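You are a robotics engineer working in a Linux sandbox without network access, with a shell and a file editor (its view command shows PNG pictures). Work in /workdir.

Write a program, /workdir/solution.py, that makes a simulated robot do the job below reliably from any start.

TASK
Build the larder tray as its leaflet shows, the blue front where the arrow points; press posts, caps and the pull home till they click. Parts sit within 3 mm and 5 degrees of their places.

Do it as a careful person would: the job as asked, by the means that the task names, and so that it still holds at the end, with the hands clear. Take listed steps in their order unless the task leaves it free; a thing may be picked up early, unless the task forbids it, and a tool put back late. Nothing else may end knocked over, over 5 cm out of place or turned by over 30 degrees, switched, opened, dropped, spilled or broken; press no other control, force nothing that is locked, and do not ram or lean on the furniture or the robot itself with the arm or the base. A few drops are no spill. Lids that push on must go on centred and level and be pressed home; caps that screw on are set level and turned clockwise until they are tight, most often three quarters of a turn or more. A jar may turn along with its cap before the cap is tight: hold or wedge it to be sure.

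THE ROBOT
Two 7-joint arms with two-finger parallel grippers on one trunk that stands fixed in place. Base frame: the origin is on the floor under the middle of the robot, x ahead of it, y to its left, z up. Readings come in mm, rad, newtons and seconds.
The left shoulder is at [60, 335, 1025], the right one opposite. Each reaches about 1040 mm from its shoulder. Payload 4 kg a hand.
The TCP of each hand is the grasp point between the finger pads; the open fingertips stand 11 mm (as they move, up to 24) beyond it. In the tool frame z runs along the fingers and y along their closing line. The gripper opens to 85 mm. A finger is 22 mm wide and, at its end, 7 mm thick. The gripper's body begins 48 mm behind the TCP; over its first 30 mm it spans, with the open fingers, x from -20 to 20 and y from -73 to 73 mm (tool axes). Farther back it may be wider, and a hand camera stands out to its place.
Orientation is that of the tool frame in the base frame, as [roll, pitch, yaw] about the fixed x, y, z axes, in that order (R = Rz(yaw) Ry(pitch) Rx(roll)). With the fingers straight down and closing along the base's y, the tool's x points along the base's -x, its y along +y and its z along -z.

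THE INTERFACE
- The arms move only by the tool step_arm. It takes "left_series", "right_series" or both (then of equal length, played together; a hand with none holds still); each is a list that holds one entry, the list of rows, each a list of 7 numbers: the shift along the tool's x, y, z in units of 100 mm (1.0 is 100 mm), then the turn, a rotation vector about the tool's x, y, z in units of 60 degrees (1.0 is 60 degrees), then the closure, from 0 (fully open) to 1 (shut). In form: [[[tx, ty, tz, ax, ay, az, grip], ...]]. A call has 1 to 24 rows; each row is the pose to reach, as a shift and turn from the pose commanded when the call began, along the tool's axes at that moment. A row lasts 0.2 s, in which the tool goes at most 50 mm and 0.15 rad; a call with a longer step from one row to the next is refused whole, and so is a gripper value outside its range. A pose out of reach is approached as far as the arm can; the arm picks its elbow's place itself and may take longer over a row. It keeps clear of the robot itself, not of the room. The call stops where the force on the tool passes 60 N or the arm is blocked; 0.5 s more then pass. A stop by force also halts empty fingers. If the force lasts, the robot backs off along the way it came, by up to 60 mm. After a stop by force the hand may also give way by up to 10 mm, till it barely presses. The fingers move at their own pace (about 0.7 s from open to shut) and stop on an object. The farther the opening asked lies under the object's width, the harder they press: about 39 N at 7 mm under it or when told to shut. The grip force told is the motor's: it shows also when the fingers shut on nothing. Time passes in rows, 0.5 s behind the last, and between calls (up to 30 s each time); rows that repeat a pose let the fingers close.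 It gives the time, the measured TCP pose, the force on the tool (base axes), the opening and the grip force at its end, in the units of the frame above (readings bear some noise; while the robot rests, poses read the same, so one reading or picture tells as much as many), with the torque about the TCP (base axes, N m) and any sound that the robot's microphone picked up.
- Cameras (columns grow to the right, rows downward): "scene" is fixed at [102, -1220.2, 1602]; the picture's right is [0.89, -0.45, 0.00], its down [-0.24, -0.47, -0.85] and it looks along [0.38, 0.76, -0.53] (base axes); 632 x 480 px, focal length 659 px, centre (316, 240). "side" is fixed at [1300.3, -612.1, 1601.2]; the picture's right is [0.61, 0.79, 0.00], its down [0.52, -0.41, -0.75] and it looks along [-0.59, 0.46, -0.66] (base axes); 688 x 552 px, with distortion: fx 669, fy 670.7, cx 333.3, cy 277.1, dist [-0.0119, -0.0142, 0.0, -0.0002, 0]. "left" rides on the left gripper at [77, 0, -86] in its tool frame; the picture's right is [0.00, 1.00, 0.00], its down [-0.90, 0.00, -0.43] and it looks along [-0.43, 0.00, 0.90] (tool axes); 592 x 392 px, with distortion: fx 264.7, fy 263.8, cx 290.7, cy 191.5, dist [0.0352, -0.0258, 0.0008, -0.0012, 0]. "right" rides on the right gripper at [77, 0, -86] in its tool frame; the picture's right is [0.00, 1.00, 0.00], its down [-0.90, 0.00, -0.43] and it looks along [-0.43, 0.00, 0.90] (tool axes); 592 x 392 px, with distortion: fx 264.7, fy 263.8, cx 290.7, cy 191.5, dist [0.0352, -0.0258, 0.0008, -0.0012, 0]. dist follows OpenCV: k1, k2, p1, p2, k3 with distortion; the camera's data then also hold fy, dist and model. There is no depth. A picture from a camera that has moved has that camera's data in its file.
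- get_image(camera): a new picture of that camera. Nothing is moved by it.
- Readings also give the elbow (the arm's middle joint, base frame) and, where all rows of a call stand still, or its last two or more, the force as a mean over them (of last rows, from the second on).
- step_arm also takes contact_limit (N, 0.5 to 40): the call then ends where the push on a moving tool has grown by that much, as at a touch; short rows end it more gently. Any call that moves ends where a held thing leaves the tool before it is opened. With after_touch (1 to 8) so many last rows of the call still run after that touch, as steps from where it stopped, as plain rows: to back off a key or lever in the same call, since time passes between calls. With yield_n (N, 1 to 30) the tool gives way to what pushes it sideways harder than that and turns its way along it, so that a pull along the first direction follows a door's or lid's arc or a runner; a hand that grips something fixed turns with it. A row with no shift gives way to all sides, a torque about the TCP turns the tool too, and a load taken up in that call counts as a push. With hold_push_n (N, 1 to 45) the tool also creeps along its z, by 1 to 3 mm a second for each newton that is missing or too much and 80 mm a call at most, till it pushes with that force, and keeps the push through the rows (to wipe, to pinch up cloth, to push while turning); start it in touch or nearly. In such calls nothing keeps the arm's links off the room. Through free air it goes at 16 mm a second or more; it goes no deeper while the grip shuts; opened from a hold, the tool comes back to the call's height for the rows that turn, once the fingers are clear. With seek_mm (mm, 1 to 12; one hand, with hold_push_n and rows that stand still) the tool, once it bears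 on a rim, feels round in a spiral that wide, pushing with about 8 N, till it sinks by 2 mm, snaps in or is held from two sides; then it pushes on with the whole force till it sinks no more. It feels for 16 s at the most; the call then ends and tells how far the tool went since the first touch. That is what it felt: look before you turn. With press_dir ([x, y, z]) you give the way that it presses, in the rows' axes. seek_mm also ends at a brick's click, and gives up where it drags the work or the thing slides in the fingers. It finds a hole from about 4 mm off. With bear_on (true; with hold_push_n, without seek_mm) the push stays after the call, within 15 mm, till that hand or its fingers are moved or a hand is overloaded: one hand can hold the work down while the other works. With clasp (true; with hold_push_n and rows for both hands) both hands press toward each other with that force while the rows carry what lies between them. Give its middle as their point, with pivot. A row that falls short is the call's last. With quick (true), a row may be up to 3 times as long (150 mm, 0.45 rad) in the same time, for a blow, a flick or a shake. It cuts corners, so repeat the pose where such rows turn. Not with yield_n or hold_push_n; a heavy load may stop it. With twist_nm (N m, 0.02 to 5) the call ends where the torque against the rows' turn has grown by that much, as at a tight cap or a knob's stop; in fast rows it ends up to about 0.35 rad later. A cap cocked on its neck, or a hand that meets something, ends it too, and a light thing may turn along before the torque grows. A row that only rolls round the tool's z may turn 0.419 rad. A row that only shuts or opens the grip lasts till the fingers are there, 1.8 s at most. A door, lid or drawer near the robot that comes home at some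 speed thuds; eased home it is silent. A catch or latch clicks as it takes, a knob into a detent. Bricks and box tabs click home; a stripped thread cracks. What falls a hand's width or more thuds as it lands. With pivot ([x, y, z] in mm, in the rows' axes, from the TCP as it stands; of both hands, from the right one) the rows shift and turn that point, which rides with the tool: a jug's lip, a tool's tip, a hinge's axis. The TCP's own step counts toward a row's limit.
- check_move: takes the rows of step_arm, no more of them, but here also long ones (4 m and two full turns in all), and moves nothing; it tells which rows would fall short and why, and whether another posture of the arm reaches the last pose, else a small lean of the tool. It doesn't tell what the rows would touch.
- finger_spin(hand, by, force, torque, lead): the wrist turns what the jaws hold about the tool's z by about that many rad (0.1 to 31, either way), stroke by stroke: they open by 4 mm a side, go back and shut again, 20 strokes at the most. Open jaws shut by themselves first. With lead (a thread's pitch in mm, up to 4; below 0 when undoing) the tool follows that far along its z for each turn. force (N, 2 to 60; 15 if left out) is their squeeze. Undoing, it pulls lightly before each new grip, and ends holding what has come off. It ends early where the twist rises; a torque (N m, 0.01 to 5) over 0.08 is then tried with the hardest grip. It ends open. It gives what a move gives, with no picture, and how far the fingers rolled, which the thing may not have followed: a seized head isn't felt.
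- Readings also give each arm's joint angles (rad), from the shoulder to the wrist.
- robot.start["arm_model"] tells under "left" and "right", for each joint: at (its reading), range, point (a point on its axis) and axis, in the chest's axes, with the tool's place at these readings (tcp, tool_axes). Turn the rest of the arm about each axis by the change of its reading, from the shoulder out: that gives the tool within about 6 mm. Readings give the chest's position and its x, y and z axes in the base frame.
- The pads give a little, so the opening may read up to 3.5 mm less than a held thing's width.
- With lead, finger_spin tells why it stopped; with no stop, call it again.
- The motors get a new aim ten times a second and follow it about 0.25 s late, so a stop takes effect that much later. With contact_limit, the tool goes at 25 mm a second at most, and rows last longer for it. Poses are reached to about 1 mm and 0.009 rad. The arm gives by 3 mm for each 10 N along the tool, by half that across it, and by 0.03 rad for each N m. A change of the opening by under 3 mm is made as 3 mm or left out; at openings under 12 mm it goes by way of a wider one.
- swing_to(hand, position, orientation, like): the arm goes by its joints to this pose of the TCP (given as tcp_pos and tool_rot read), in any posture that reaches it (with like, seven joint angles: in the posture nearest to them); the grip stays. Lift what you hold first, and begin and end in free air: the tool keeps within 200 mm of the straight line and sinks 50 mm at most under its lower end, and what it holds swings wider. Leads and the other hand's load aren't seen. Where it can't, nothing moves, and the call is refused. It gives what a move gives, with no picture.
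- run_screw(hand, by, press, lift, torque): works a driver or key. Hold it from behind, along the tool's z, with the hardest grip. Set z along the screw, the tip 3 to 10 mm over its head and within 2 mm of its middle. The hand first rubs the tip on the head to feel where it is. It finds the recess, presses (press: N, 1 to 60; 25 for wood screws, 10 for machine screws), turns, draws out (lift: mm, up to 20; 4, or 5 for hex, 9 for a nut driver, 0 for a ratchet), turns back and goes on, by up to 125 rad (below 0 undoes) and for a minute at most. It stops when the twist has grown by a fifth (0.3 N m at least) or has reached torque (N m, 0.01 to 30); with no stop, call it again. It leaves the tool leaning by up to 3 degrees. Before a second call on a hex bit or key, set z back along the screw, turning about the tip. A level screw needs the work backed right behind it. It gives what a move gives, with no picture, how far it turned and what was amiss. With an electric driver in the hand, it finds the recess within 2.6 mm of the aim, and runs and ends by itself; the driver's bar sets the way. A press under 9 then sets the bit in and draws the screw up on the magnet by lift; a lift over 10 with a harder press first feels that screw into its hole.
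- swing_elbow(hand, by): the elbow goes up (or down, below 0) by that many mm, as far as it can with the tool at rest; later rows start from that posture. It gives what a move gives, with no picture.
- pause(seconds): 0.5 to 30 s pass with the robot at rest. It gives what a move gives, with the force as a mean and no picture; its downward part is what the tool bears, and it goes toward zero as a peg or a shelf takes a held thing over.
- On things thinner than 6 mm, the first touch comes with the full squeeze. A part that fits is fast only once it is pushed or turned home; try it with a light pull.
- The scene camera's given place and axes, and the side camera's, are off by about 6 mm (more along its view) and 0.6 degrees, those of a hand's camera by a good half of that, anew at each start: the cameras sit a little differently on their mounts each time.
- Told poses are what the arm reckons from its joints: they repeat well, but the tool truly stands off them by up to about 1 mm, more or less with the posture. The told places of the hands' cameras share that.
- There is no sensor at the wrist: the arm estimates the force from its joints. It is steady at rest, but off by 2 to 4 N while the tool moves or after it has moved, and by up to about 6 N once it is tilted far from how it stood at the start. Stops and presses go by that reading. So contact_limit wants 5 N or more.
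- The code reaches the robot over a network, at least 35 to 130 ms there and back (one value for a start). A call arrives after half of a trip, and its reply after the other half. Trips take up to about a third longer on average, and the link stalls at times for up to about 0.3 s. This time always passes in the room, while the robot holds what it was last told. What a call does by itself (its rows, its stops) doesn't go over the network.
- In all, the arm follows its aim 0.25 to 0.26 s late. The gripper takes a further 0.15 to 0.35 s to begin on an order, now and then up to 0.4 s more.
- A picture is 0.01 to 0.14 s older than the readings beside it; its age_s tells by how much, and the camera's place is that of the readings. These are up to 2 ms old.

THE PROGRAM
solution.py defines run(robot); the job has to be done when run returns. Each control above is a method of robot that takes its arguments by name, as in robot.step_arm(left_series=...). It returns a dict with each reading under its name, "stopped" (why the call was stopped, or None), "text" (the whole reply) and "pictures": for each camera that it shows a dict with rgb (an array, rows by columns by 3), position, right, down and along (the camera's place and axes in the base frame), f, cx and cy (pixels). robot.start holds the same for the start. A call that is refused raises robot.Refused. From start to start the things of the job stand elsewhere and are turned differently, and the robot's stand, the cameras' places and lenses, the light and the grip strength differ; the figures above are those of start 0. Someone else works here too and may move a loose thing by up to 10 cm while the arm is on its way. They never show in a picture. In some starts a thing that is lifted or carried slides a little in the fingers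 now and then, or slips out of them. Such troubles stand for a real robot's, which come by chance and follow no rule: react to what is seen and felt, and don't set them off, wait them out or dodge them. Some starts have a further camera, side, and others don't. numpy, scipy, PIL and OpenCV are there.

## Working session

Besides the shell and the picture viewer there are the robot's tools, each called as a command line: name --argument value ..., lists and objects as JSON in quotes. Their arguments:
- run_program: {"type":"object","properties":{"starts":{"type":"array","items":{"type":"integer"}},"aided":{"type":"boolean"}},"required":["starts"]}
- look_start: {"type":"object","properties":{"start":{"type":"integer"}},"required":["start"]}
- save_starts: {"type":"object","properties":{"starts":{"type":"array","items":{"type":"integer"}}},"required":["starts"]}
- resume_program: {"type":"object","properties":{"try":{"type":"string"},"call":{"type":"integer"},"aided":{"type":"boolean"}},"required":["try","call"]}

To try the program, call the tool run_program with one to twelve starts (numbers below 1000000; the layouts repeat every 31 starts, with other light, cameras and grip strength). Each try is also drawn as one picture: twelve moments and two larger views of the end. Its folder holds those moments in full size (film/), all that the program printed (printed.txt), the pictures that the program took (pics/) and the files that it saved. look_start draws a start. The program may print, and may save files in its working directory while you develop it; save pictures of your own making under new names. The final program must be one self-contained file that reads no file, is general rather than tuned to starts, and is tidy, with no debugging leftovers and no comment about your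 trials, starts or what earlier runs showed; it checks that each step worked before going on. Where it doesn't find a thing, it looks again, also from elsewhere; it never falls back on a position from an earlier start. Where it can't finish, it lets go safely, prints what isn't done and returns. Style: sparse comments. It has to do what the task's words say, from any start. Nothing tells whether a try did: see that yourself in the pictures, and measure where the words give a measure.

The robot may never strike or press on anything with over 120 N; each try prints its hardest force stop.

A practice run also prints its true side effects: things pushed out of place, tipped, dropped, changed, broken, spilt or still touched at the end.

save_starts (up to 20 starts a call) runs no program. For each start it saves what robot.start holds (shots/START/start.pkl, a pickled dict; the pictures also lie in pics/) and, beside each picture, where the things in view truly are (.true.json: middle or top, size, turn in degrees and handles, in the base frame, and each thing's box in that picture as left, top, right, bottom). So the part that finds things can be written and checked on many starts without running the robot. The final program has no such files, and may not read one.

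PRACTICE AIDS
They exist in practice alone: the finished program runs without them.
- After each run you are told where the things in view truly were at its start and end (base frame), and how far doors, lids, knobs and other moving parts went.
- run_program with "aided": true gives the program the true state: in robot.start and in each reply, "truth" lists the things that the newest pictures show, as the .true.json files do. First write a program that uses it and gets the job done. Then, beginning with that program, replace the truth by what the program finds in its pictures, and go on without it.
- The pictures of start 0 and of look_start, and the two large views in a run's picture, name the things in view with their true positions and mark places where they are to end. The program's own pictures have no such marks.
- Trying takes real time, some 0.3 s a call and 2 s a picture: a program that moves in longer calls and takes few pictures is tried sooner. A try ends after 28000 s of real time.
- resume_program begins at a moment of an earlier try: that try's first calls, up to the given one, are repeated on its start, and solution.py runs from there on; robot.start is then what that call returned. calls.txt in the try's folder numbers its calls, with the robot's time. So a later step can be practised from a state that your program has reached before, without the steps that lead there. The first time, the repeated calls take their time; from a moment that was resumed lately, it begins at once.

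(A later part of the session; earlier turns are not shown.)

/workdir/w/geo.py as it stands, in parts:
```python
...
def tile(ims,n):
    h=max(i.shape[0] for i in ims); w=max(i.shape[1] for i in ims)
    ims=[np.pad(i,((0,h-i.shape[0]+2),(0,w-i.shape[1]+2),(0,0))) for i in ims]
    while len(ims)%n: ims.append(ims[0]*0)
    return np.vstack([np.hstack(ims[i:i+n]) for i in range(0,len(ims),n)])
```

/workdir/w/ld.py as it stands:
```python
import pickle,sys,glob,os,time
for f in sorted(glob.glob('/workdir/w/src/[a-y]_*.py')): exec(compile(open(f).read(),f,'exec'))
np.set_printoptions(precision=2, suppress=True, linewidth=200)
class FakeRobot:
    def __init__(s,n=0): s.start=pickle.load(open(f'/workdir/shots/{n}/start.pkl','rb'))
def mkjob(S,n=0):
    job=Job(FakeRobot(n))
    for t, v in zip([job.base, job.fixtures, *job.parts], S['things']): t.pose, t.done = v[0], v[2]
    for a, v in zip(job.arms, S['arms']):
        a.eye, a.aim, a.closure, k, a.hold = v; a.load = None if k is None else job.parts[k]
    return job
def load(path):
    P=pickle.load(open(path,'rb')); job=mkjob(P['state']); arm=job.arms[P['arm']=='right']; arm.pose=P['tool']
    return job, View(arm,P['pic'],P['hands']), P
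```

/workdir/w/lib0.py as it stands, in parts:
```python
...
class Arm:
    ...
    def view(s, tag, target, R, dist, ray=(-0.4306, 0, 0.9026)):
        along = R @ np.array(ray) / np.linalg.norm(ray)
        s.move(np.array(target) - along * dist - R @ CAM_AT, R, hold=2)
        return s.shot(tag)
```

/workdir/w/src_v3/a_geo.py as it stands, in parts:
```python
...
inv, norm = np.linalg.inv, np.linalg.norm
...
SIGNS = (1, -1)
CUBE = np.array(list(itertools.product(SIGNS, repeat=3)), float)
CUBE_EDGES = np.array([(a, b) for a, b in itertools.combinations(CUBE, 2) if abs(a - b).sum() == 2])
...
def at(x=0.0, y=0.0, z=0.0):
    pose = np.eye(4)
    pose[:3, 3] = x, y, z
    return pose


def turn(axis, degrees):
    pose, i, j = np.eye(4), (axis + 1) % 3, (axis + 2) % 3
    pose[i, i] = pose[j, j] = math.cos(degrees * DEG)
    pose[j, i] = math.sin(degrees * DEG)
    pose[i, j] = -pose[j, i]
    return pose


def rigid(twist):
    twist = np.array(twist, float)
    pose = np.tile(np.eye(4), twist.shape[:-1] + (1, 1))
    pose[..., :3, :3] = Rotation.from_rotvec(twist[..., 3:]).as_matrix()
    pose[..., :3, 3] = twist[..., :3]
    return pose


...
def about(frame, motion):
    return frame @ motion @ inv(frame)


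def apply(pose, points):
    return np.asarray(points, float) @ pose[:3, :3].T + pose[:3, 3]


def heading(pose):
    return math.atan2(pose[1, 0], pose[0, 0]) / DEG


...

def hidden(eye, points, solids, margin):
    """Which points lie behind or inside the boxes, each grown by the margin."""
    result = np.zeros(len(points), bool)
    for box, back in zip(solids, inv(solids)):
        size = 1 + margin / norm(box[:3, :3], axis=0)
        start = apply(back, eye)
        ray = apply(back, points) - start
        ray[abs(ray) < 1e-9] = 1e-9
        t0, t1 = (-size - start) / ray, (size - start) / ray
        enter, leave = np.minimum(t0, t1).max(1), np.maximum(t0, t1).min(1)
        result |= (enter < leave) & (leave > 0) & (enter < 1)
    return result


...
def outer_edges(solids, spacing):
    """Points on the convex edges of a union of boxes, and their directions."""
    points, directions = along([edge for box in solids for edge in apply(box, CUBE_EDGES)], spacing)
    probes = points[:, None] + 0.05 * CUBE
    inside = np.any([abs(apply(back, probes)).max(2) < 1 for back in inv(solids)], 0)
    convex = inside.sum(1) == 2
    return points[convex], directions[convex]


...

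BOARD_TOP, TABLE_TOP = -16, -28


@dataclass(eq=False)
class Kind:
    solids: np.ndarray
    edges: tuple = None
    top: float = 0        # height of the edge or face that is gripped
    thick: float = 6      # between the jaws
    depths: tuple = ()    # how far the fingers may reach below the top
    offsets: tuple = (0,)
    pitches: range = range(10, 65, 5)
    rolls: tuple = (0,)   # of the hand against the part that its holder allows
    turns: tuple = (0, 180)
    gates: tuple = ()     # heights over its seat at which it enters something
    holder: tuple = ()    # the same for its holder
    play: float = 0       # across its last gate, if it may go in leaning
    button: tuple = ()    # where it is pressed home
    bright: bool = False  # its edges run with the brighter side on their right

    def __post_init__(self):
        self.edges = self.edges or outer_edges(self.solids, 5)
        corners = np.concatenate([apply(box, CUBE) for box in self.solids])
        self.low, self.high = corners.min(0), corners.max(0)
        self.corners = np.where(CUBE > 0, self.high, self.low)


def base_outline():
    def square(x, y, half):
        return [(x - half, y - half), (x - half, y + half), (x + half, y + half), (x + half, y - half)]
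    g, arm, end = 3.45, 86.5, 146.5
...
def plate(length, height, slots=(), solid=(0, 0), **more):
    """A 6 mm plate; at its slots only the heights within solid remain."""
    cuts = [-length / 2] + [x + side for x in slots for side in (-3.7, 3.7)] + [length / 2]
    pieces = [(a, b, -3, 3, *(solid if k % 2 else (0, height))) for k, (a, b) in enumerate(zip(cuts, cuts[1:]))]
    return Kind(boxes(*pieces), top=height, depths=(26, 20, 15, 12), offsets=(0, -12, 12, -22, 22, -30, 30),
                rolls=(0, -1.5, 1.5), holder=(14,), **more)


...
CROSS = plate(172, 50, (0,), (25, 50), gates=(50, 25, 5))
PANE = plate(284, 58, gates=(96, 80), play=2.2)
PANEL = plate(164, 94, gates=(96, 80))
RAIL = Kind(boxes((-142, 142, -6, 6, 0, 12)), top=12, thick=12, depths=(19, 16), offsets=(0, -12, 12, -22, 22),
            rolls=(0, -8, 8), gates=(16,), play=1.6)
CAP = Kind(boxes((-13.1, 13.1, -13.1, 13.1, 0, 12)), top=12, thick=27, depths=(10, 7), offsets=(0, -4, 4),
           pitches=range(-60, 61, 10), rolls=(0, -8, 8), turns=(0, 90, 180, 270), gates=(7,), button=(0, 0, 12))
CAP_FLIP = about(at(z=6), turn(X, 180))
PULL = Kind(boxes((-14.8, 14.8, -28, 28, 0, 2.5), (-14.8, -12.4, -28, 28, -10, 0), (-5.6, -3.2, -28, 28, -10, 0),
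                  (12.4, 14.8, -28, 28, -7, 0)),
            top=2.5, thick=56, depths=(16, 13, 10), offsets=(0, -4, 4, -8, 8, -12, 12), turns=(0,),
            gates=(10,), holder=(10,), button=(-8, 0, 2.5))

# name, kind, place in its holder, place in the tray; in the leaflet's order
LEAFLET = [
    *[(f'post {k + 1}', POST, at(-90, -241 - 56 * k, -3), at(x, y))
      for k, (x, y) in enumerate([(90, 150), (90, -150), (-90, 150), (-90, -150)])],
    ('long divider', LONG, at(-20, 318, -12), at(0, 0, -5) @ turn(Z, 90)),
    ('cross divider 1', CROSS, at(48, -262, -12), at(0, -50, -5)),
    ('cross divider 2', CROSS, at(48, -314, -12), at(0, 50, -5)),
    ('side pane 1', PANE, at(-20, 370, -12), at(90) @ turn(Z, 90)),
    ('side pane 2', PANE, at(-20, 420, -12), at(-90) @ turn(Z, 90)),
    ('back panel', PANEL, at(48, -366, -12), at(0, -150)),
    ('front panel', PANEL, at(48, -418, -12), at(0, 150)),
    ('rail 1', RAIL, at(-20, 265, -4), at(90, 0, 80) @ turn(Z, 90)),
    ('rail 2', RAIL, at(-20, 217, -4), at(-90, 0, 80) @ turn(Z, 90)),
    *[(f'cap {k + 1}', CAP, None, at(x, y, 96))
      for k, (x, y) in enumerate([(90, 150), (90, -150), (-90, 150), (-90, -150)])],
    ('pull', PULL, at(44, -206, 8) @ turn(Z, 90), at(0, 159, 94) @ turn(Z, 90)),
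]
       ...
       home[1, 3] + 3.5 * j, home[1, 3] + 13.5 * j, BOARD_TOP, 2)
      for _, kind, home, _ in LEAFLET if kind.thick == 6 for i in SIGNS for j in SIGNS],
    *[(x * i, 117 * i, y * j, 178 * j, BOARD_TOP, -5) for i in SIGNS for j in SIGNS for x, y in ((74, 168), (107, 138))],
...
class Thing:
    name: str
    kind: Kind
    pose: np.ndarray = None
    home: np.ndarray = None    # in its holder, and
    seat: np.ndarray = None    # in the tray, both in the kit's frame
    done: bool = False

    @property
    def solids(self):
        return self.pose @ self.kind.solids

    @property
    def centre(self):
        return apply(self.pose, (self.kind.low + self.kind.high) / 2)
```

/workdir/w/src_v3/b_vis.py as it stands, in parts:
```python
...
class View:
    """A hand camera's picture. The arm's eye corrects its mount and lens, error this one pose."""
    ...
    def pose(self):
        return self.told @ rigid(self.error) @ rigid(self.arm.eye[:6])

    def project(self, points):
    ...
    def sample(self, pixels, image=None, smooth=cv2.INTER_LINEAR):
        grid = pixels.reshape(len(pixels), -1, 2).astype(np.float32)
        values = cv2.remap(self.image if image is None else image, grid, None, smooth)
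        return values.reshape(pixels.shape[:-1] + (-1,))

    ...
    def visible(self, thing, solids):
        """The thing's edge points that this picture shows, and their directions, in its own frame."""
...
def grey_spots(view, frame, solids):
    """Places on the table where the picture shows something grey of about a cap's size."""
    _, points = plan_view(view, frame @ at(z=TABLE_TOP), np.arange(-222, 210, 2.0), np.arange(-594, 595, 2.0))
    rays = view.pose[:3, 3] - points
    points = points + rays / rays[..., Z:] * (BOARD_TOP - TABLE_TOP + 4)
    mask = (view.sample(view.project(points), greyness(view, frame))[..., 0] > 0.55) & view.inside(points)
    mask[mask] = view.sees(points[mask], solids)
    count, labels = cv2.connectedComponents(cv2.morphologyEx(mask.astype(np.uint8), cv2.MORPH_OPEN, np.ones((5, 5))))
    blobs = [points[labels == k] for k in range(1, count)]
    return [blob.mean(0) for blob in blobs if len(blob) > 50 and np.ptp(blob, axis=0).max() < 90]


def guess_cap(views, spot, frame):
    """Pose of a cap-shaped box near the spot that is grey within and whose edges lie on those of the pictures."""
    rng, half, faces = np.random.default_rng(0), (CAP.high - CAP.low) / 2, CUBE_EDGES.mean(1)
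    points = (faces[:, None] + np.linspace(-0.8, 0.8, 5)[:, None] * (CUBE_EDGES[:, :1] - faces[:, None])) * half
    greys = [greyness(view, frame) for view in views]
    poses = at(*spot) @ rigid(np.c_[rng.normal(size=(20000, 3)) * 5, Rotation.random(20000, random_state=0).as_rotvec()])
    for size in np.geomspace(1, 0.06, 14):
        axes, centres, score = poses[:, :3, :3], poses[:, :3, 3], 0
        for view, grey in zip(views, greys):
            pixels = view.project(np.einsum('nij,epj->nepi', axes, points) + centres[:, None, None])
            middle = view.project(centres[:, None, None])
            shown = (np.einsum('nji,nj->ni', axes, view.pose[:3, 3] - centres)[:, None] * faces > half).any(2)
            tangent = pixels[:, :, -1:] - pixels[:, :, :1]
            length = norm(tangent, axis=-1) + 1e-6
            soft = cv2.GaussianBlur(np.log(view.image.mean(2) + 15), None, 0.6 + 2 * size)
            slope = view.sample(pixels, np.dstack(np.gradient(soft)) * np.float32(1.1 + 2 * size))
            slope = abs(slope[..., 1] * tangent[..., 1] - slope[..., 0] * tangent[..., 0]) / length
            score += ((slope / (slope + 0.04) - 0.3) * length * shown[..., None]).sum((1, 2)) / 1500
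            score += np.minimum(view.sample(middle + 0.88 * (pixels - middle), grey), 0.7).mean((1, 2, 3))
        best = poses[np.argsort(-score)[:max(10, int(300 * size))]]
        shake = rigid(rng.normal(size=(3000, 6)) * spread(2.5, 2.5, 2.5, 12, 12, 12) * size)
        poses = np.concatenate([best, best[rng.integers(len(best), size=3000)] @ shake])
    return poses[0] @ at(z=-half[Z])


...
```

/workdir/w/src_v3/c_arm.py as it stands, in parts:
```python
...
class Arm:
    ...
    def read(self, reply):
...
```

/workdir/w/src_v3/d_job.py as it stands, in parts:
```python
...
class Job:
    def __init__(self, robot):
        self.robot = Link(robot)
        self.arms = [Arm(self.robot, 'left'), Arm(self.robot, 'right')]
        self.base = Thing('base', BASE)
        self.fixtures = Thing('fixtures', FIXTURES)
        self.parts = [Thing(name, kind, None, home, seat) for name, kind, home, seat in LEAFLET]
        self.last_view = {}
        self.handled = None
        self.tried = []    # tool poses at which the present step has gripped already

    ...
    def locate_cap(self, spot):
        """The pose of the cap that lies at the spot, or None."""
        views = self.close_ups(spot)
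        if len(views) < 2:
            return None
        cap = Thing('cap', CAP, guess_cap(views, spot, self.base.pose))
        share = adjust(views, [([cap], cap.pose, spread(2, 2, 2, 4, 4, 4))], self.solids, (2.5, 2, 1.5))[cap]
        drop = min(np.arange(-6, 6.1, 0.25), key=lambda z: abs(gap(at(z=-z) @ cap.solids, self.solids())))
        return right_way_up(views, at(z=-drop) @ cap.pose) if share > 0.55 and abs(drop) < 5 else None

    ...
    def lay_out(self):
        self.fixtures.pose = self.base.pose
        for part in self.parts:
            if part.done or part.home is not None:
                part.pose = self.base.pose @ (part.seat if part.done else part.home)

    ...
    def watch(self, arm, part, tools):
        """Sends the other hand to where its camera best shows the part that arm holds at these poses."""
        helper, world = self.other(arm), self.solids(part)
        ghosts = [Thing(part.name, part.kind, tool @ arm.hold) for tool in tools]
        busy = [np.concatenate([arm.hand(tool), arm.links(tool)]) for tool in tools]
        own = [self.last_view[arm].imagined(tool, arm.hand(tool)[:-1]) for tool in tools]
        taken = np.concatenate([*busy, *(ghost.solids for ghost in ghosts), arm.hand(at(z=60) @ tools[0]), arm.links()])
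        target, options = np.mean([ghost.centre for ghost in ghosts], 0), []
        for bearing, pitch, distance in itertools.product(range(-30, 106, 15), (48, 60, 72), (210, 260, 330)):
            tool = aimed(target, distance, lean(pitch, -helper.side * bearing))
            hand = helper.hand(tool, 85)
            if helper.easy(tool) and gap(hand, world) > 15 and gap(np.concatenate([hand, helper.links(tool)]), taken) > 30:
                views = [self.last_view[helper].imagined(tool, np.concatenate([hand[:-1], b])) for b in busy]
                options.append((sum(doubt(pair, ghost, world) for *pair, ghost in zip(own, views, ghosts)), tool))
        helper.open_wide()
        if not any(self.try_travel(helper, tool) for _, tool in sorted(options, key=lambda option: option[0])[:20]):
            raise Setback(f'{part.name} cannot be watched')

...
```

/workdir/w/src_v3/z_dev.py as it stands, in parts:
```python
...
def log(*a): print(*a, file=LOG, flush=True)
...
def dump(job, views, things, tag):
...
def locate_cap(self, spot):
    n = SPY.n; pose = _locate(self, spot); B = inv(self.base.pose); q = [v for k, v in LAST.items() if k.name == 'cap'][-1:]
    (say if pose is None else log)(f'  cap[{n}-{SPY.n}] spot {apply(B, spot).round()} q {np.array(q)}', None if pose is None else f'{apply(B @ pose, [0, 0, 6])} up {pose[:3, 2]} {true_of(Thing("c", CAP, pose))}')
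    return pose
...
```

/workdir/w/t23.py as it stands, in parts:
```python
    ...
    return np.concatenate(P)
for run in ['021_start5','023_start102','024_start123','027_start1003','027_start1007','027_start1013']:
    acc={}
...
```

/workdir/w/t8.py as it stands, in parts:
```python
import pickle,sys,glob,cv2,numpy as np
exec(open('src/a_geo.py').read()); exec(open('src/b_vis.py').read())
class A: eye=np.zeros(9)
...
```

```bash
cd /workdir/w/src; python3 - <<'EOF'
import re
def sub(s, a, b, n=1):
    assert s.count(a) >= 1, a
    if n == 1: assert s.count(a) == 1, ('many', a)
    return s.replace(a, b)
s = open('a_geo.py').read()
s = sub(s, '''def hidden(eye, points, solids, margin):
    """Which points lie behind or inside the boxes, each grown by the margin."""
    result = np.zeros(len(points), bool)
''', '''def entry(eye, points, solids, margin):
    """Share of the way from the eye to each point at which it first meets a box, grown by the margin."""
    result = np.full(len(points), np.inf)
''')
s = sub(s, '''        result |= (enter < leave) & (leave > 0) & (enter < 1)
    return result
''', '''        result = np.where((enter < leave) & (leave > 0), np.minimum(result, enter), result)
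    return result


def hidden(eye, points, solids, margin):
    return entry(eye, points, solids, margin) < 1


def within(points, solids):
    return np.any([abs(apply(back, points)).max(-1) < 1 for back in inv(solids)], 0)
''')
s = sub(s, '''    probes = points[:, None] + 0.05 * CUBE
    inside = np.any([abs(apply(back, probes)).max(2) < 1 for back in inv(solids)], 0)
    convex = inside.sum(1) == 2
''', '''    convex = within(points[:, None] + 0.05 * CUBE, solids).sum(1) == 2
''')
s = sub(s, '''def heading(pose):''', '''def unit(vector):
    return np.divide(vector, norm(vector))


def heading(pose):''')
s = sub(s, '''BOARD_TOP, TABLE_TOP = -16, -28
''', '''BOARD_TOP, TABLE_TOP = -16, -28
TABLE = np.array([(-222, -594), (210, 594)])    # its free part

# Logarithms of red and of blue over green
WOOD, GREY, ORANGE, GREEN, BLUE, BRASS = (0.1, -0.12), (0, 0), (0.2, -0.32), (-0.17, 0), (-0.17, 0.19), (0.23, -0.55)
''')
s = sub(s, '''    turns: tuple = (0, 180)
''', '''    turns: tuple = (0, 180)    # about its height, and
    tumbles: tuple = (0,)      # about its length, after which it looks the same
''')
s = sub(s, '''        self.corners = np.where(CUBE > 0, self.high, self.low)
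''', '''        self.corners = np.where(CUBE > 0, self.high, self.low)
        self.middle, self.half = (self.high + self.low) / 2, (self.high - self.low) / 2

    def turned(self, axis, degrees):
        return about(at(*self.middle), turn(axis, degrees))
''')
s = sub(s, "PANE = plate(284, 58, gates=(96, 80), play=2.2)", "PANE = plate(284, 58, tumbles=(0, 180), gates=(96, 80), play=2.2)")
s = sub(s, "PANEL = plate(164, 94, gates=(96, 80))", "PANEL = plate(164, 94, tumbles=(0, 180), gates=(96, 80))")
s = sub(s, '''depths=(19, 16), offsets=(0, -12, 12, -22, 22),
            rolls=(0, -8, 8), gates''', '''depths=(19, 16, 10), offsets=(0, -12, 12, -22, 22),
            rolls=(0, -8, 8), tumbles=(0, 90, 180, 270), gates''')
s = sub(s, "CAP_FLIP = about(at(z=6), turn(X, 180))", "CAP_FLIP = CAP.turned(X, 180)")
s = sub(s, "# name, kind, place in", "# name, kind, colour, place in")
s = sub(s, "POST, at(-90, -241", "POST, GREY, at(-90, -241")
s = sub(s, "LONG, at(", "LONG, ORANGE, at(")
s = sub(s, "CROSS, at(", "CROSS, ORANGE, at(", 2)
s = sub(s, "PANE, at(", "PANE, GREEN, at(", 2)
s = sub(s, "'back panel', PANEL, ", "'back panel', PANEL, GREY, ")
s = sub(s, "'front panel', PANEL, ", "'front panel', PANEL, BLUE, ")
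s = sub(s, "RAIL, at(", "RAIL, GREY, at(", 2)
s = sub(s, "CAP, None,", "CAP, GREY, None,")
s = sub(s, "'pull', PULL, ", "'pull', PULL, BRASS, ")
s = sub(s, "for _, kind, home, _ in LEAFLET", "for _, kind, _, home, _ in LEAFLET")
s = sub(s, '''    pose: np.ndarray = None
    home: np.ndarray = None    # in its holder, and
    seat: np.ndarray = None    # in the tray, both in the kit's frame
''', '''    colour: tuple = GREY
    home: np.ndarray = None    # in its holder, and
    seat: np.ndarray = None    # in the tray, both in the kit's frame
    pose: np.ndarray = None
''')
s = sub(s, "apply(self.pose, (self.kind.low + self.kind.high) / 2)", "apply(self.pose, self.kind.middle)")
open('a_geo.py', 'w').write(s)

s = open('b_vis.py').read()
s = sub(s, "np.arange(-222, 210, 2.0), np.arange(-594, 595, 2.0))", "*(np.arange(*span, 2.0) for span in TABLE.T))")
s = sub(s, "rng, half, faces = np.random.default_rng(0), (CAP.high - CAP.low) / 2, CUBE_EDGES.mean(1)", "rng, half, faces = np.random.default_rng(0), CAP.half, CUBE_EDGES.mean(1)")
s = s.rstrip() + '''


def skin(half, count=60):
    """Points spread over the faces of a box, and their normals, each as long as its share of the area."""
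    points, normals, areas = [], [], 4 * half.prod() / half
    for axis, sign in itertools.product((X, Y, Z), SIGNS):
        order = np.arange(max(3, int(count * areas[axis] / areas.sum()))) + 0.5
        face = np.full((len(order), 3), float(sign))
        face[:, [k for k in np.argsort(-half) if k != axis]] = 2 * np.c_[order / len(order), order * 0.618 % 1] - 1
        points += list(face * half)
        normals += [np.eye(3)[axis] * sign * areas[axis] / len(order)] * len(order)
    return np.array(points), np.array(normals)


class Clues:
    """A picture without its distortion, rated for a lost part: where its colour fits better than the known things'."""
    FOCAL, HALF = 170, np.float32([187, 122])

    def __init__(self, view, part, frame, solids):
        self.kind, self.eye, self.back = part.kind, view.pose[:3, 3], inv(view.pose).astype(np.float32)
        u, v = np.meshgrid(*(np.arange(-half, half + 1) / self.FOCAL for half in self.HALF))
        rays = apply(view.pose, np.dstack([u, v, np.ones(u.shape)]))
        light = np.log(view.sample(view.project(rays), cv2.GaussianBlur(view.image, None, 0.6)) + 8)
        colours = np.dstack([light[..., ::2] - light[..., 1:2], 0.1 * light.mean(2)])
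        depths = np.array([entry(self.eye, rays.reshape(-1, 3), box[None], 0).astype(np.float32) for box in solids])
        owner, depth = depths.argmin(0).reshape(u.shape), np.minimum(depths.min(0), 1e4).reshape(u.shape)
        hits = apply(inv(frame), self.eye + (rays - self.eye) * depth[..., None])
        valid = view.inside(rays) & ((hits[..., :2] > TABLE[0]) & (hits[..., :2] < TABLE[1])).all(2)
        valid &= entry(self.eye, rays.reshape(-1, 3), view.hands, 2).reshape(u.shape) > depth
        known = np.full(u.shape, 9.0)
        for box in np.unique(owner[valid]):
            own = valid & (owner == box)
            near = cv2.dilate(own.astype(np.uint8), np.ones((3, 3))) > 0
            known[near] = np.minimum(known[near], norm(colours[near] - np.median(colours[own], 0), axis=1))
        cast = np.median(colours[valid & (hits[..., Z] < BOARD_TOP + 1), :2], 0) - WOOD
        lost = norm(colours[..., :2] - cast - part.colour, axis=2)
        self.odds, self.depth = valid * (known - lost) / (known + lost + 0.06), valid * depth
        down, right = np.gradient(colours * [1, 1, 5], axis=(0, 1))
        lines = np.dstack([(right ** 2 - down ** 2).sum(2), 2 * (right * down).sum(2)])    # at twice their angle
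        strength = np.sqrt(norm(lines, axis=2, keepdims=True) + 1e-12)
        self.lines = lines / strength / (strength + 0.02)

    def lookup(self, image, points, blur):
        """The blurred image at the points, whether they are in sight, their pixels and their depth."""
        local = points.astype(np.float32) @ self.back[:3, :3].T + self.back[:3, 3]
        depth = np.maximum(local[..., Z], 20)
        pixels = np.clip(local[..., :2] / depth[..., None] * self.FOCAL + self.HALF, 0, 2 * self.HALF)
        values = cv2.remap(cv2.GaussianBlur(image.astype(np.float32), None, blur), pixels, None, cv2.INTER_LINEAR)
        column, row = np.rint(pixels).astype(int).transpose(2, 0, 1)
        return values, depth < self.depth[row, column] + 2 + 2 * blur, pixels, depth

    def rate(self, poses, blur):
        """For a box of the part's size at each pose: the odds within it, the lines round it, and its area."""
        axes, centres, half, faces = poses[:, :3, :3], poses[:, :3, 3], self.kind.half, CUBE_EDGES.mean(1)
        eye = np.einsum('nji,nj->ni', axes, self.eye - centres)
        points, normals = skin(half)
        odds, shown, _, depth = self.lookup(self.odds, points @ axes.transpose(0, 2, 1) + centres[:, None], blur)
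        area = shown * np.maximum(eye @ normals.T - (points * normals).sum(1), 0) * self.FOCAL ** 2 / depth ** 3
        points = (faces + np.linspace(-0.85, 0.85, 7)[:, None, None] * (CUBE_EDGES[:, 0] - faces)).reshape(-1, 3) * half
        lines, shown, pixels, _ = self.lookup(self.lines, points @ axes.transpose(0, 2, 1) + centres[:, None], blur)
        du, dv = np.tile(pixels[:, -12:] - pixels[:, :12], (7, 1)).transpose(2, 0, 1)
        length = np.hypot(du, dv) + 1e-3
        match = (lines[..., 0] * (dv ** 2 - du ** 2) - 2 * lines[..., 1] * du * dv) / length - 0.1 * length
        shown &= np.tile((eye[:, None] * faces > half).any(2), 7)
        return np.array([(odds * area).sum(1), (match * shown).sum(1) / 7, area.sum(1)])


def guess_part(clues, frame, solids, likely):
    """Pose of the box that best explains the clues without being buried in other things."""
    rng, kind = np.random.default_rng(0), clues[0].kind
    grid = np.stack(np.meshgrid(*(np.arange(*span, 4) for span in TABLE.T), [TABLE_TOP], indexing='ij'), -1)[:, :, 0]
    fall = entry(apply(frame, [0, 0, 1e5]), apply(frame, grid).reshape(-1, 3), solids, -2).reshape(grid.shape[:2])
    ground = TABLE_TOP + 1e5 * (1 - np.minimum(fall, 1))
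    points = apply(frame, rng.uniform([*TABLE[0], TABLE_TOP], [*TABLE[1], 120], (600, 600, 3)))
    odds = sum(np.multiply(*clue.lookup(clue.odds, points, 2)[:2]) for clue in clues)
    anchors = points.reshape(-1, 3)[np.argsort(-odds.ravel())[:1500]].repeat(8, 0)
    poses = rigid(np.c_[anchors, Rotation.random(len(anchors), random_state=0).as_rotvec()])
    poses = poses @ rigid(rng.uniform(-1, 1, (len(poses), 6)) * [*kind.half, 0, 0, 0])
    stride = np.r_[np.maximum(8, kind.half / 5), np.minimum(0.44, 20 / np.sqrt(kind.half @ kind.half - kind.half ** 2))]
    for size in np.geomspace(1, 0.05, 22):
        blur, poses = 0.4 + 2.5 * size, np.concatenate([poses, np.array(likely) @ at(*kind.middle)])
        inside, round_it, _ = sum(clue.rate(poses, blur) for clue in clues)
        local = inv(frame) @ poses
        local = skin(kind.half)[0] @ local[:, :3, :3].transpose(0, 2, 1) + local[:, None, :3, 3]
        i, j = np.clip((local[..., :2] - TABLE[0]) / 4 + 0.5, 0, np.array(ground.shape) - 1).astype(int).transpose(2, 0, 1)
        buried = np.clip(ground[i, j] - local[..., Z] - 2 * blur, 0, 10).mean(1)
        best = poses[np.argsort(-(inside + 2 * (1 + blur) * round_it) * np.exp(-buried / 2))[:int(250 * size)]]
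        shake = rigid(rng.normal(size=(2000, 6)) * (rng.random((2000, 6)) < 0.6) * stride * size)
        poses = np.concatenate([best, best[rng.integers(len(best), size=2000)] @ shake])
    return poses[0] @ at(*-kind.middle)

'''
open('b_vis.py', 'w').write(s)
EOF
cd /workdir; sed -i "s/Thing(name, kind, None, home, seat) for name, kind, home, seat in LEAFLET/Thing(*entry) for entry in LEAFLET/; s/Thing('cap', CAP, guess_cap/Thing('cap', CAP, pose=guess_cap/; s/Thing(part.name, part.kind, tool @ arm.hold)/Thing(part.name, part.kind, pose=tool @ arm.hold)/" w/src/d_job.py; sed -i 's/Thing("c", CAP, pose)/Thing("c", CAP, pose=pose)/' w/src/z_dev.py
cat > w/t31.py <<'EOF'
exec(open('/workdir/w/ld.py').read())
def overlay(view, clue, thing):
    im = view.image.astype(np.uint8).copy()
    for box in thing.solids:
        for a, b in apply(box, CUBE_EDGES):
            cv2.polylines(im, [view.project(np.linspace(a, b, 8)).round().astype(np.int32)], False, (255, 0, 0), 1)
    m = cv2.resize(clue.odds, im.shape[1::-1]); e = np.dstack([128 + 127 * m, 128 - 60 * abs(m), 128 - 127 * m]).astype(np.uint8)
    return np.vstack([im, e])
def err(kind, a, b):
    A = apply(a, kind.corners); B = apply(b, kind.corners)
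    return norm(A[:, None] - B[None], axis=2).min(1).max()
if __name__ == '__main__':
    run = sys.argv[1]; fs = sorted(glob.glob(f'/workdir/runs/{run}/p0*.pkl'))
    job = load(fs[24])[0]; views = []
    for f in fs[:12]:
        P = pickle.load(open(f, 'rb')); views.append(View(job.arms[P['arm'] == 'right'], P['pic'], P['hands']))
    job.lay_out()
    for k in [int(a) for a in sys.argv[2:]]:
        part = job.parts[k]; true = part.pose; world = job.solids(part)
        vs = sorted(views, key=lambda v: -len(v.visible(part, world)[0]) / norm(v.pose[:3, 3] - part.centre))[:3]
        t = time.time(); clues = [Clues(v, part, job.base.pose, world) for v in vs]
        part.pose = guess_part(clues, job.base.pose, world, [at(z=300) @ true])
        r = [sum(c.rate((p @ at(*part.kind.middle))[None], .5) for c in clues).ravel().round() for p in (part.pose, true)]
        print(part.name, 'err', round(err(part.kind, true, part.pose), 1), *r, round(time.time() - t), flush=True)
        cv2.imwrite(f'/workdir/w/g{k}.png', np.hstack([overlay(v, c, part) for v, c in zip(vs, clues)])[..., ::-1]); part.pose = true
EOF
python3 w/t31.py 027_start1007 0 2 4 5 7 9 10 11 13 17
```

```text
post 1 err 307.3 [ 308.  190. 3296.] [-565.   89. 4222.] 7
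post 3 err 342.9 [ 532019.      -9. 6381660.] [ 213.   74. 2016.] 7
long divider err 9.2 [1352.  308. 3451.] [1222.  306. 3386.] 7
cross divider 1 err 328.0 [ 553333.     172. 1450540.] [1491.  634. 9265.] 7
side pane 1 err 17.9 [1122.  243. 2365.] [1147.  229. 2422.] 7
back panel err 24.7 [ 540.  259. 1911.] [ 379.  242. 1852.] 7
front panel err 404.7 [-0. 90.  1.] [-2112.   257.  5462.] 7
rail 1 err 6.6 [ 952.  833. 5502.] [ 718.  742. 5626.] 7
cap 1 err 225.3 [ 25146.     -7. 442789.] [ 599.  150. 1437.] 7
pull err 19.3 [   6.  196. 1565.] [-313.  270. 2426.] 7
```

```bash
cd /workdir; python3 -c "
import cv2,numpy as np
cv2.imwrite('w/a.png',np.vstack([cv2.imread(f'w/g{k}.png') for k in (0,10)]))"
```

```text
(no output)
```

View /workdir/w/a.png

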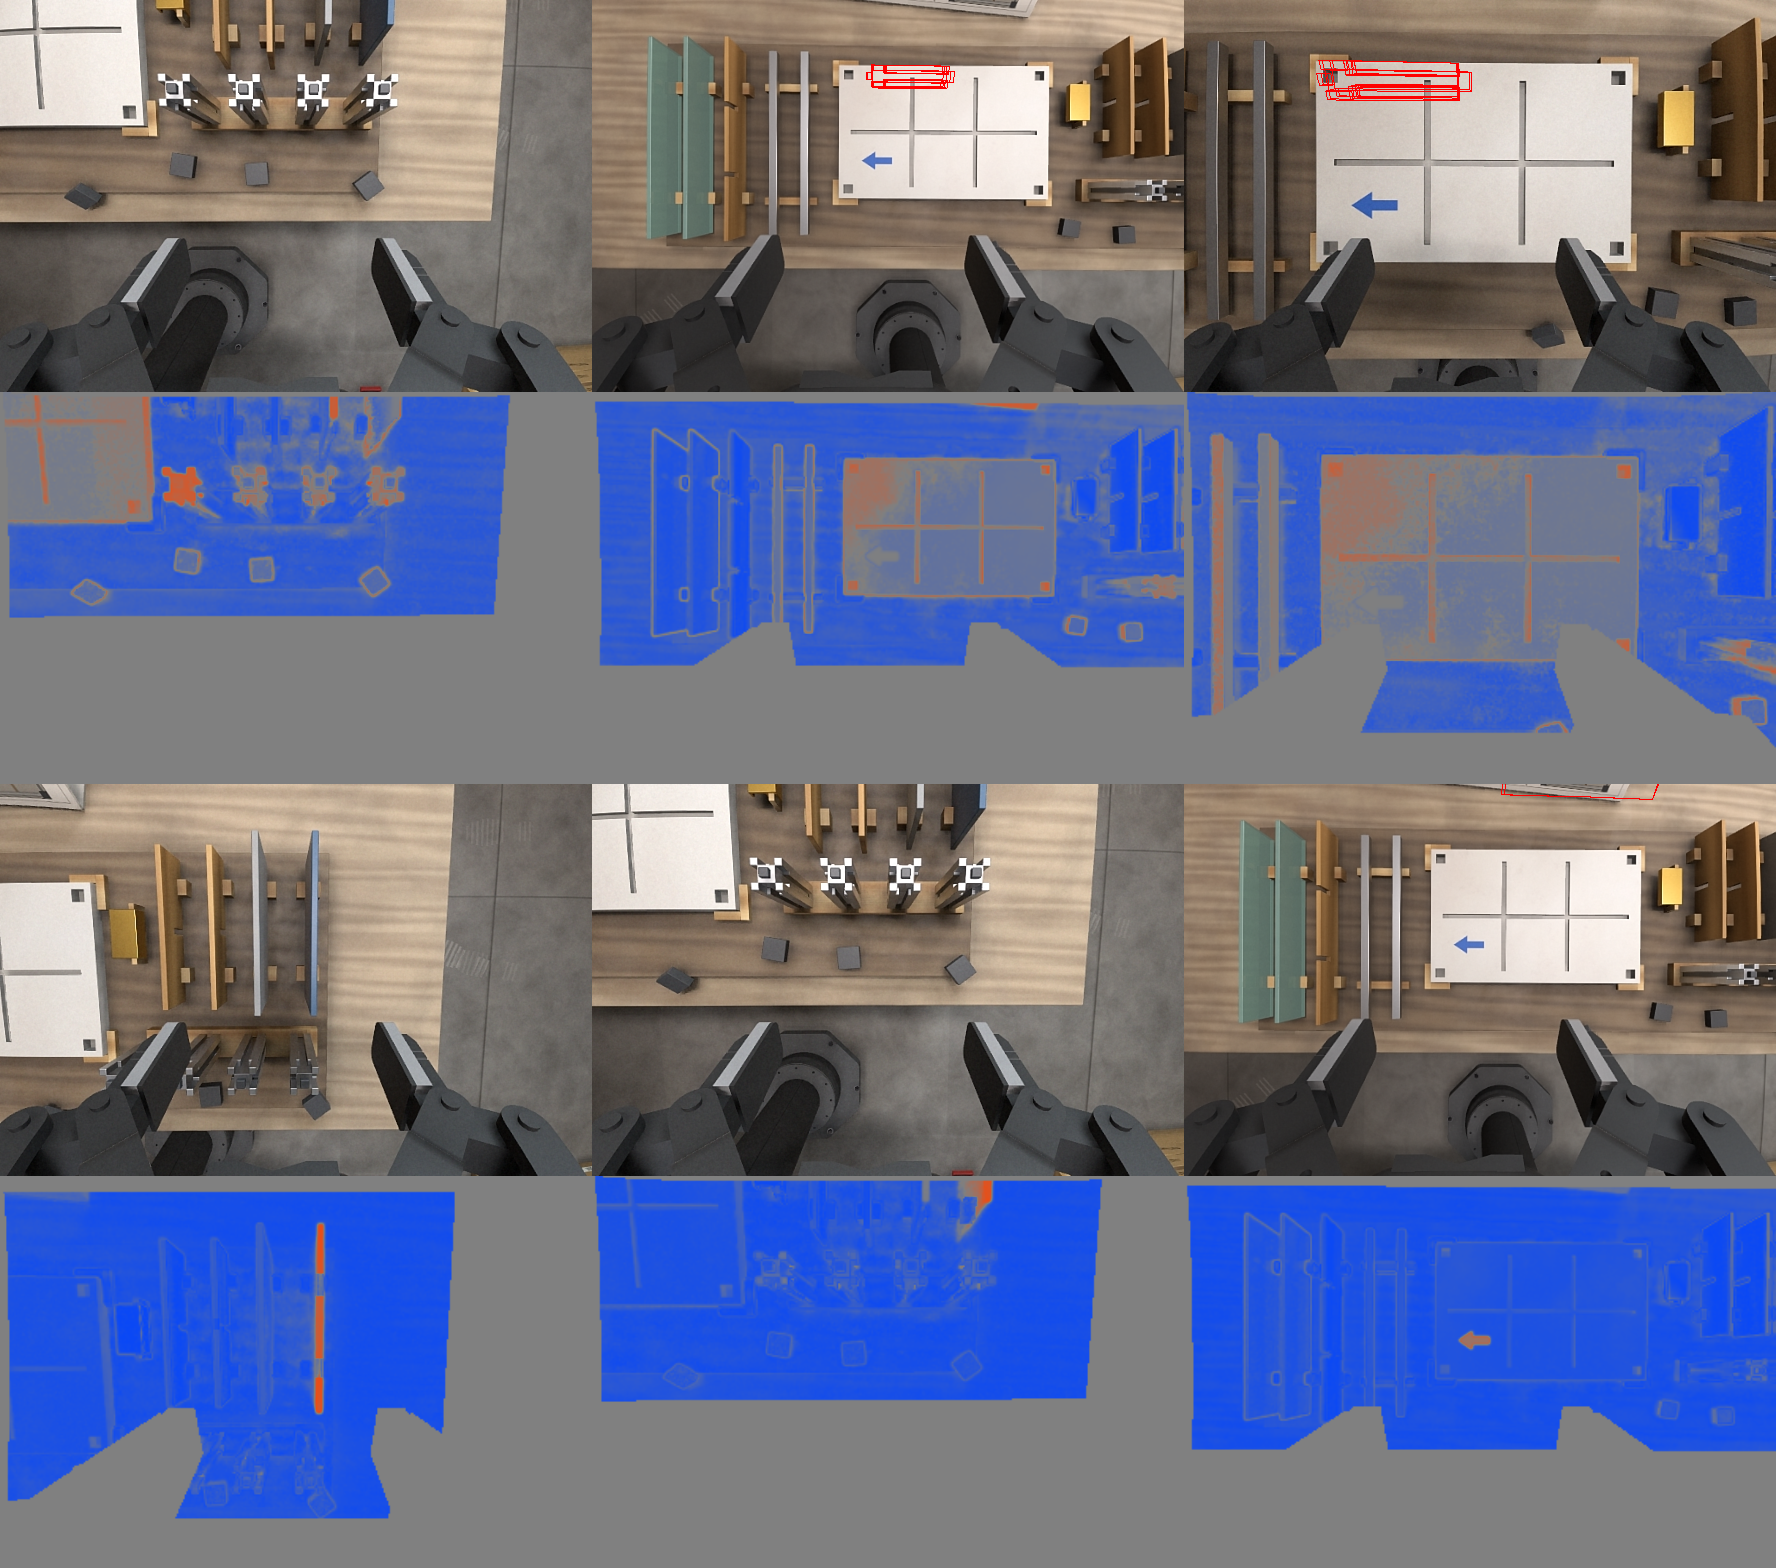

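```bash
cd /workdir; cat > w/t32.py <<'EOF'
exec(open('/workdir/w/ld.py').read())
acc={}; rng=np.random.default_rng(0)
for run in ['021_start5','023_start102','024_start123','027_start1003','027_start1013']:
    for f in sorted(glob.glob(f'/workdir/runs/{run}/p0*.pkl'))[12::5]:
        job,v,P=load(f)
        if job.base.pose is None: continue
        u=rng.uniform([-1.05,-.7,1],[1.05,.7,1],(6000,3)); rays=apply(v.pose,u); eye=v.pose[:3,3]
        things=[job.base,job.fixtures]+[p for p in job.parts if p.pose is not None]
        def lab(rays):
            D=np.array([entry(eye,rays,t.solids,0) for t in things]+[entry(eye,rays,v.hands,3)]); return D.argmin(0),D.min(0)
        L,d=lab(rays); ok=v.inside(rays)&np.isfinite(d)
        for du in((.008,.008,0),(-.008,-.008,0),(.008,-.008,0),(-.008,.008,0)): ok&=lab(apply(v.pose,u+du))[0]==L
        hit=apply(inv(job.base.pose),eye+(rays-eye)*np.minimum(d,1e4)[:,None]); ok&=((hit[:,:2]>TABLE[0])&(hit[:,:2]<TABLE[1])).all(1)
        l=np.log(v.sample(v.project(rays)[:,None],cv2.GaussianBlur(v.image,None,.6))[:,0]+8); c=np.c_[l[:,0]-l[:,1],l[:,2]-l[:,1],l.mean(1)]
        wood=ok&(L==1)&(hit[:,2]<BOARD_TOP+.5)
        if wood.sum()<200: continue
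        ref=np.median(c[wood],0)-[*WOOD,0]
        for k,t in enumerate(things):
            m=ok&(L==k)
            if t is job.fixtures:
                for nm,mm in(('board',wood&(hit[:,2]>BOARD_TOP-.5)),('table',wood&(hit[:,2]<TABLE_TOP+.5)),('rack',m&~wood)): acc.setdefault(nm,[]).append(c[mm]-ref)
            else: acc.setdefault(t.name.rstrip(' 1234').replace('long ','').replace('cross ',''),[]).append(c[m]-ref)
acc={k:np.concatenate(v) for k,v in acc.items()}; pickle.dump(acc,open('/workdir/w/cols.pkl','wb'))
ims=[]
for k,c in acc.items():
    row=[]
    for a,b,ra,rb in((0,1,(-.4,.5),(-.9,.4)),(2,1,(-2,1.5),(-.9,.4))):
        H=np.histogram2d(c[:,b],c[:,a],(130,130),(rb,ra))[0][::-1]; im=np.dstack([255-255*(H/H.max())**.35]*3).astype(np.uint8); im=cv2.resize(im,None,fx=2,fy=2)
        x=int(-ra[0]/(ra[1]-ra[0])*260); y=int(rb[1]/(rb[1]-rb[0])*260); cv2.line(im,(x,0),(x,259),(0,0,255),1); cv2.line(im,(0,y),(259,y),(0,0,255),1); cv2.rectangle(im,(0,0),(259,259),(0,0,0)); cv2.putText(im,k,(3,250),0,.5,(200,0,0)); row.append(im)
    ims.append(np.hstack(row)); print(k,len(c),np.percentile(c,(10,50,90),0).T.round(2).tolist())
while len(ims)%3: ims.append(ims[0]*0)
cv2.imwrite('/workdir/w/a.png',np.vstack([np.hstack(ims[i:i+3]) for i in range(0,len(ims),3)]))
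EOF
python3 w/t32.py
```

```text
base 92719 [[-0.04, -0.01, 0.01], [-0.01, 0.01, 0.04], [0.1, 0.59, 0.81]]
board 125530 [[0.09, 0.11, 0.13], [-0.15, -0.12, -0.09], [-0.47, -0.09, 0.09]]
table 80411 [[0.07, 0.09, 0.11], [-0.14, -0.12, -0.1], [-0.05, 0.16, 0.36]]
rack 16566 [[0.1, 0.17, 0.24], [-0.38, -0.28, -0.19], [-0.78, 0.01, 0.47]]
post 18397 [[-0.04, 0.01, 0.1], [-0.13, -0.01, 0.06], [-0.83, -0.26, 0.29]]
divider 26024 [[0.16, 0.22, 0.3], [-0.48, -0.36, -0.25], [-0.8, -0.39, 0.36]]
side pane 15525 [[-0.25, -0.2, -0.13], [-0.05, -0.02, 0.02], [-0.08, 0.17, 0.46]]
back panel 8232 [[-0.03, 0.01, 0.08], [-0.08, -0.0, 0.05], [-0.84, -0.53, 0.12]]
front panel 7711 [[-0.28, -0.16, 0.02], [0.0, 0.19, 0.28], [-1.18, -0.85, -0.25]]
rail 11451 [[-0.06, -0.02, 0.09], [-0.11, 0.04, 0.1], [-0.43, 0.23, 0.85]]
pull 2749 [[-0.08, 0.13, 0.23], [-0.72, -0.57, -0.06], [-0.76, 0.34, 0.73]]
cap 2849 [[-0.06, -0.03, 0.03], [-0.02, 0.06, 0.08], [-0.95, -0.31, -0.03]]
```

View /workdir/w/a.png

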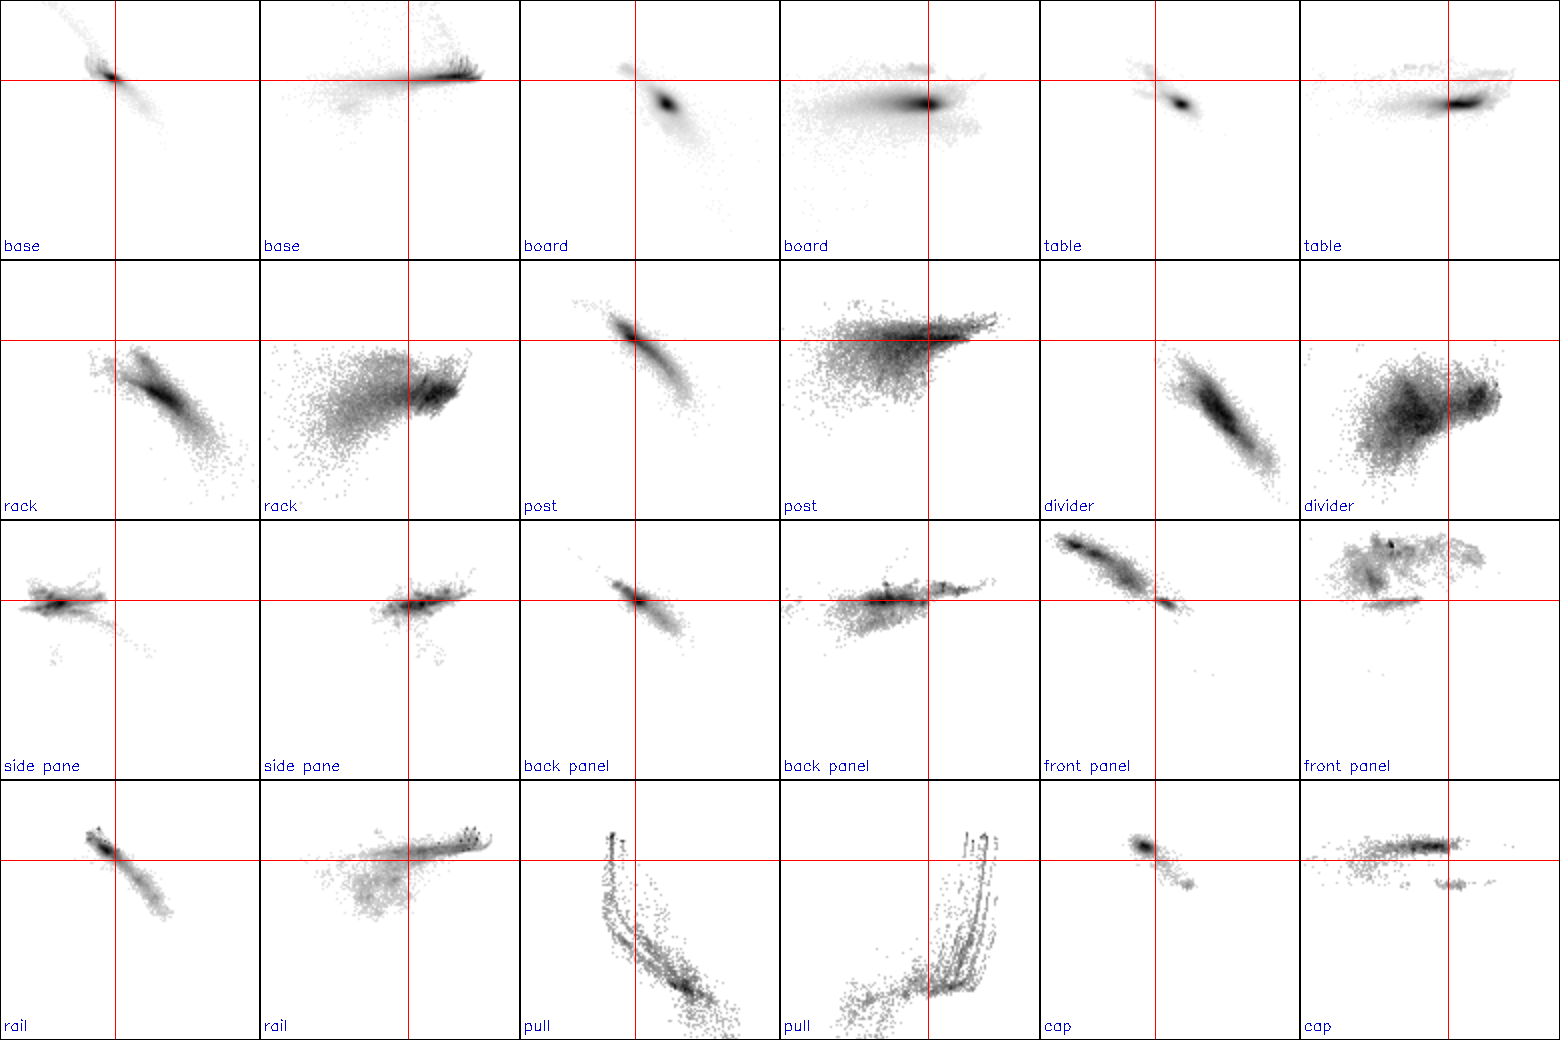

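```bash
cd /workdir/w/src; cat > ../sub.py <<'EOF'
def sub(s, a, b, n=1):
    assert s.count(a) >= 1, a
    if n == 1: assert s.count(a) == 1, ('many', a)
    return s.replace(a, b)
def cut(s, a, b, new):
    i = s.index(a); j = s.index(b, i) if b else len(s)
    return s[:i] + new + s[j:]
EOF
python3 - <<'EOF'
exec(open('../sub.py').read())
s = open('a_geo.py').read()
s = cut(s, "# Logarithms of red", "\n\n\n@dataclass", '''# Colours as warmth and greenness, which TINTS takes from the logarithms of red, green and blue; then brightness.
TINTS = np.array([(0.62, 0.16, -0.78), (-0.78, 1.4, -0.62), (1 / 3, 1 / 3, 1 / 3)])
WOOD, GREY, ORANGE, GREEN, BLUE, BRASS = (0.16, 0), (0, 0), (0.41, 0.05), (-0.11, 0.17), (-0.24, 0.02), (0.54, 0.22)''')
open('a_geo.py', 'w').write(s)
s = open('b_vis.py').read()
s = sub(s, '''class Clues:''', '''def likelihood(colours, usual, scatter):
    return -np.log(scatter).sum() - 3.5 * np.log1p((((colours - usual) / scatter) ** 2).sum(-1) / 4)


class Clues:''')
s = cut(s, "        light = np.log(view.sample", "        depths =", '''        colours = np.log(view.sample(view.project(rays), cv2.GaussianBlur(view.image, None, 0.6)) + 8) @ TINTS.T
''')
s = cut(s, "        known = np.full(u.shape, 9.0)", "        lines = np.dstack", '''        known = np.full(u.shape, -99.0)
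        for box in np.unique(owner[valid]):
            own = valid & (owner == box)
            near, usual = cv2.dilate(own.astype(np.uint8), np.ones((3, 3))) > 0, np.median(colours[own], 0)
            scatter = np.hypot(1.5 * np.median(abs(colours[own] - usual), 0), [0.015, 0.01, 0.15])
            known[near] = np.maximum(known[near], likelihood(colours[near], usual, scatter))
        usual = np.median(colours[valid & (hits[..., Z] < BOARD_TOP + 1)], 0) + [*np.subtract(part.colour, WOOD), -0.15]
        lost = likelihood(colours, usual, np.array([0.07, 0.025, 0.5]) + 0.1 * norm(part.colour))
        self.odds, self.depth = valid * np.tanh((lost - known) / 4), valid * depth
        down, right = np.gradient(colours * [1, 0.5, 0.5], axis=(0, 1))
''')
s = sub(s, "self.FOCAL ** 2 / depth ** 3", "self.FOCAL ** 2 / np.maximum(depth, 120) ** 3")
s = sub(s, '''    ground = TABLE_TOP + 1e5 * (1 - np.minimum(fall, 1))
''', '''    ground = TABLE_TOP + 1e5 * (1 - np.minimum(fall, 1))
    props, ground = cv2.dilate(ground, np.ones((7, 7))), cv2.erode(ground, np.ones((2, 2)))
''')
s = sub(s, "reshape(-1, 3), solids, -2)", "reshape(-1, 3), solids, 0)")
s = sub(s, '''        best = poses[np.argsort(-(inside + 2 * (1 + blur) * round_it) * np.exp(-buried / 2))[:int(250 * size)]]
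''', '''        afloat = np.maximum(0, (local[..., Z] - props[i, j]).min(1) - 3 - 5 * blur)
        score = (inside + 2 * (1 + blur) * round_it) * np.exp(-buried / 2 - afloat / 15)
        best = poses[np.argsort(-score)[:int(250 * size)]]
''')
open('b_vis.py', 'w').write(s)
EOF
cd /workdir; (python3 w/t31.py 027_start1007 0 2 4 5 7 9 10 11 13 17 > w/o1.txt &  python3 w/t31.py 027_start1013 1 3 6 8 12 14 > w/o2.txt; wait); cat w/o1.txt w/o2.txt
```

```text
post 1 err 298.8 [ 99.  47. 178.] [-930.   89. 4222.] 22
post 3 err 356.5 [-12. 133.  46.] [  79.   74. 2016.] 26
long divider err 8.0 [2804.  284. 3454.] [2616.  305. 3386.] 17
cross divider 1 err 6.6 [4858.  580. 9640.] [4247.  632. 9265.] 17
side pane 1 err 17.7 [1862.  242. 2440.] [1905.  225. 2422.] 17
back panel err 84.9 [ 777.  181. 1438.] [ 504.  242. 1852.] 16
front panel err 373.6 [ 29.  71. 150.] [-3182.   257.  5462.] 7
rail 1 err 8.3 [2077.  615. 4400.] [1010.  742. 5626.] 7
cap 1 err 2.5 [1392.  164. 1496.] [1348.  151. 1437.] 7
pull err 231.2 [ -251.   158. 10081.] [-464.  268. 2426.] 7
post 2 err 13.1 [ 387.  115. 1004.] [ -60.   89. 1791.] 20
post 4 err 323.5 [110.  58. 258.] [-1197.   167.  4518.] 24
cross divider 2 err 292.4 [3376.   -3. 7520.] [ 130.  194. 3343.] 17
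side pane 2 err 22.9 [1257.  211. 1694.] [1146.  208. 1515.] 18
rail 2 err 22.1 [2830.  641. 5103.] [1463.  816. 6824.] 18
cap 2 err 1.0 [ 819.  165. 1071.] [ 808.  162. 1079.] 17
```

```bash
cd /workdir; python3 -c "
import cv2,numpy as np
cv2.imwrite('w/a.png',np.vstack([cv2.imread(f'w/g{k}.png') for k in (10,17)]))"
```

```text
(no output)
```

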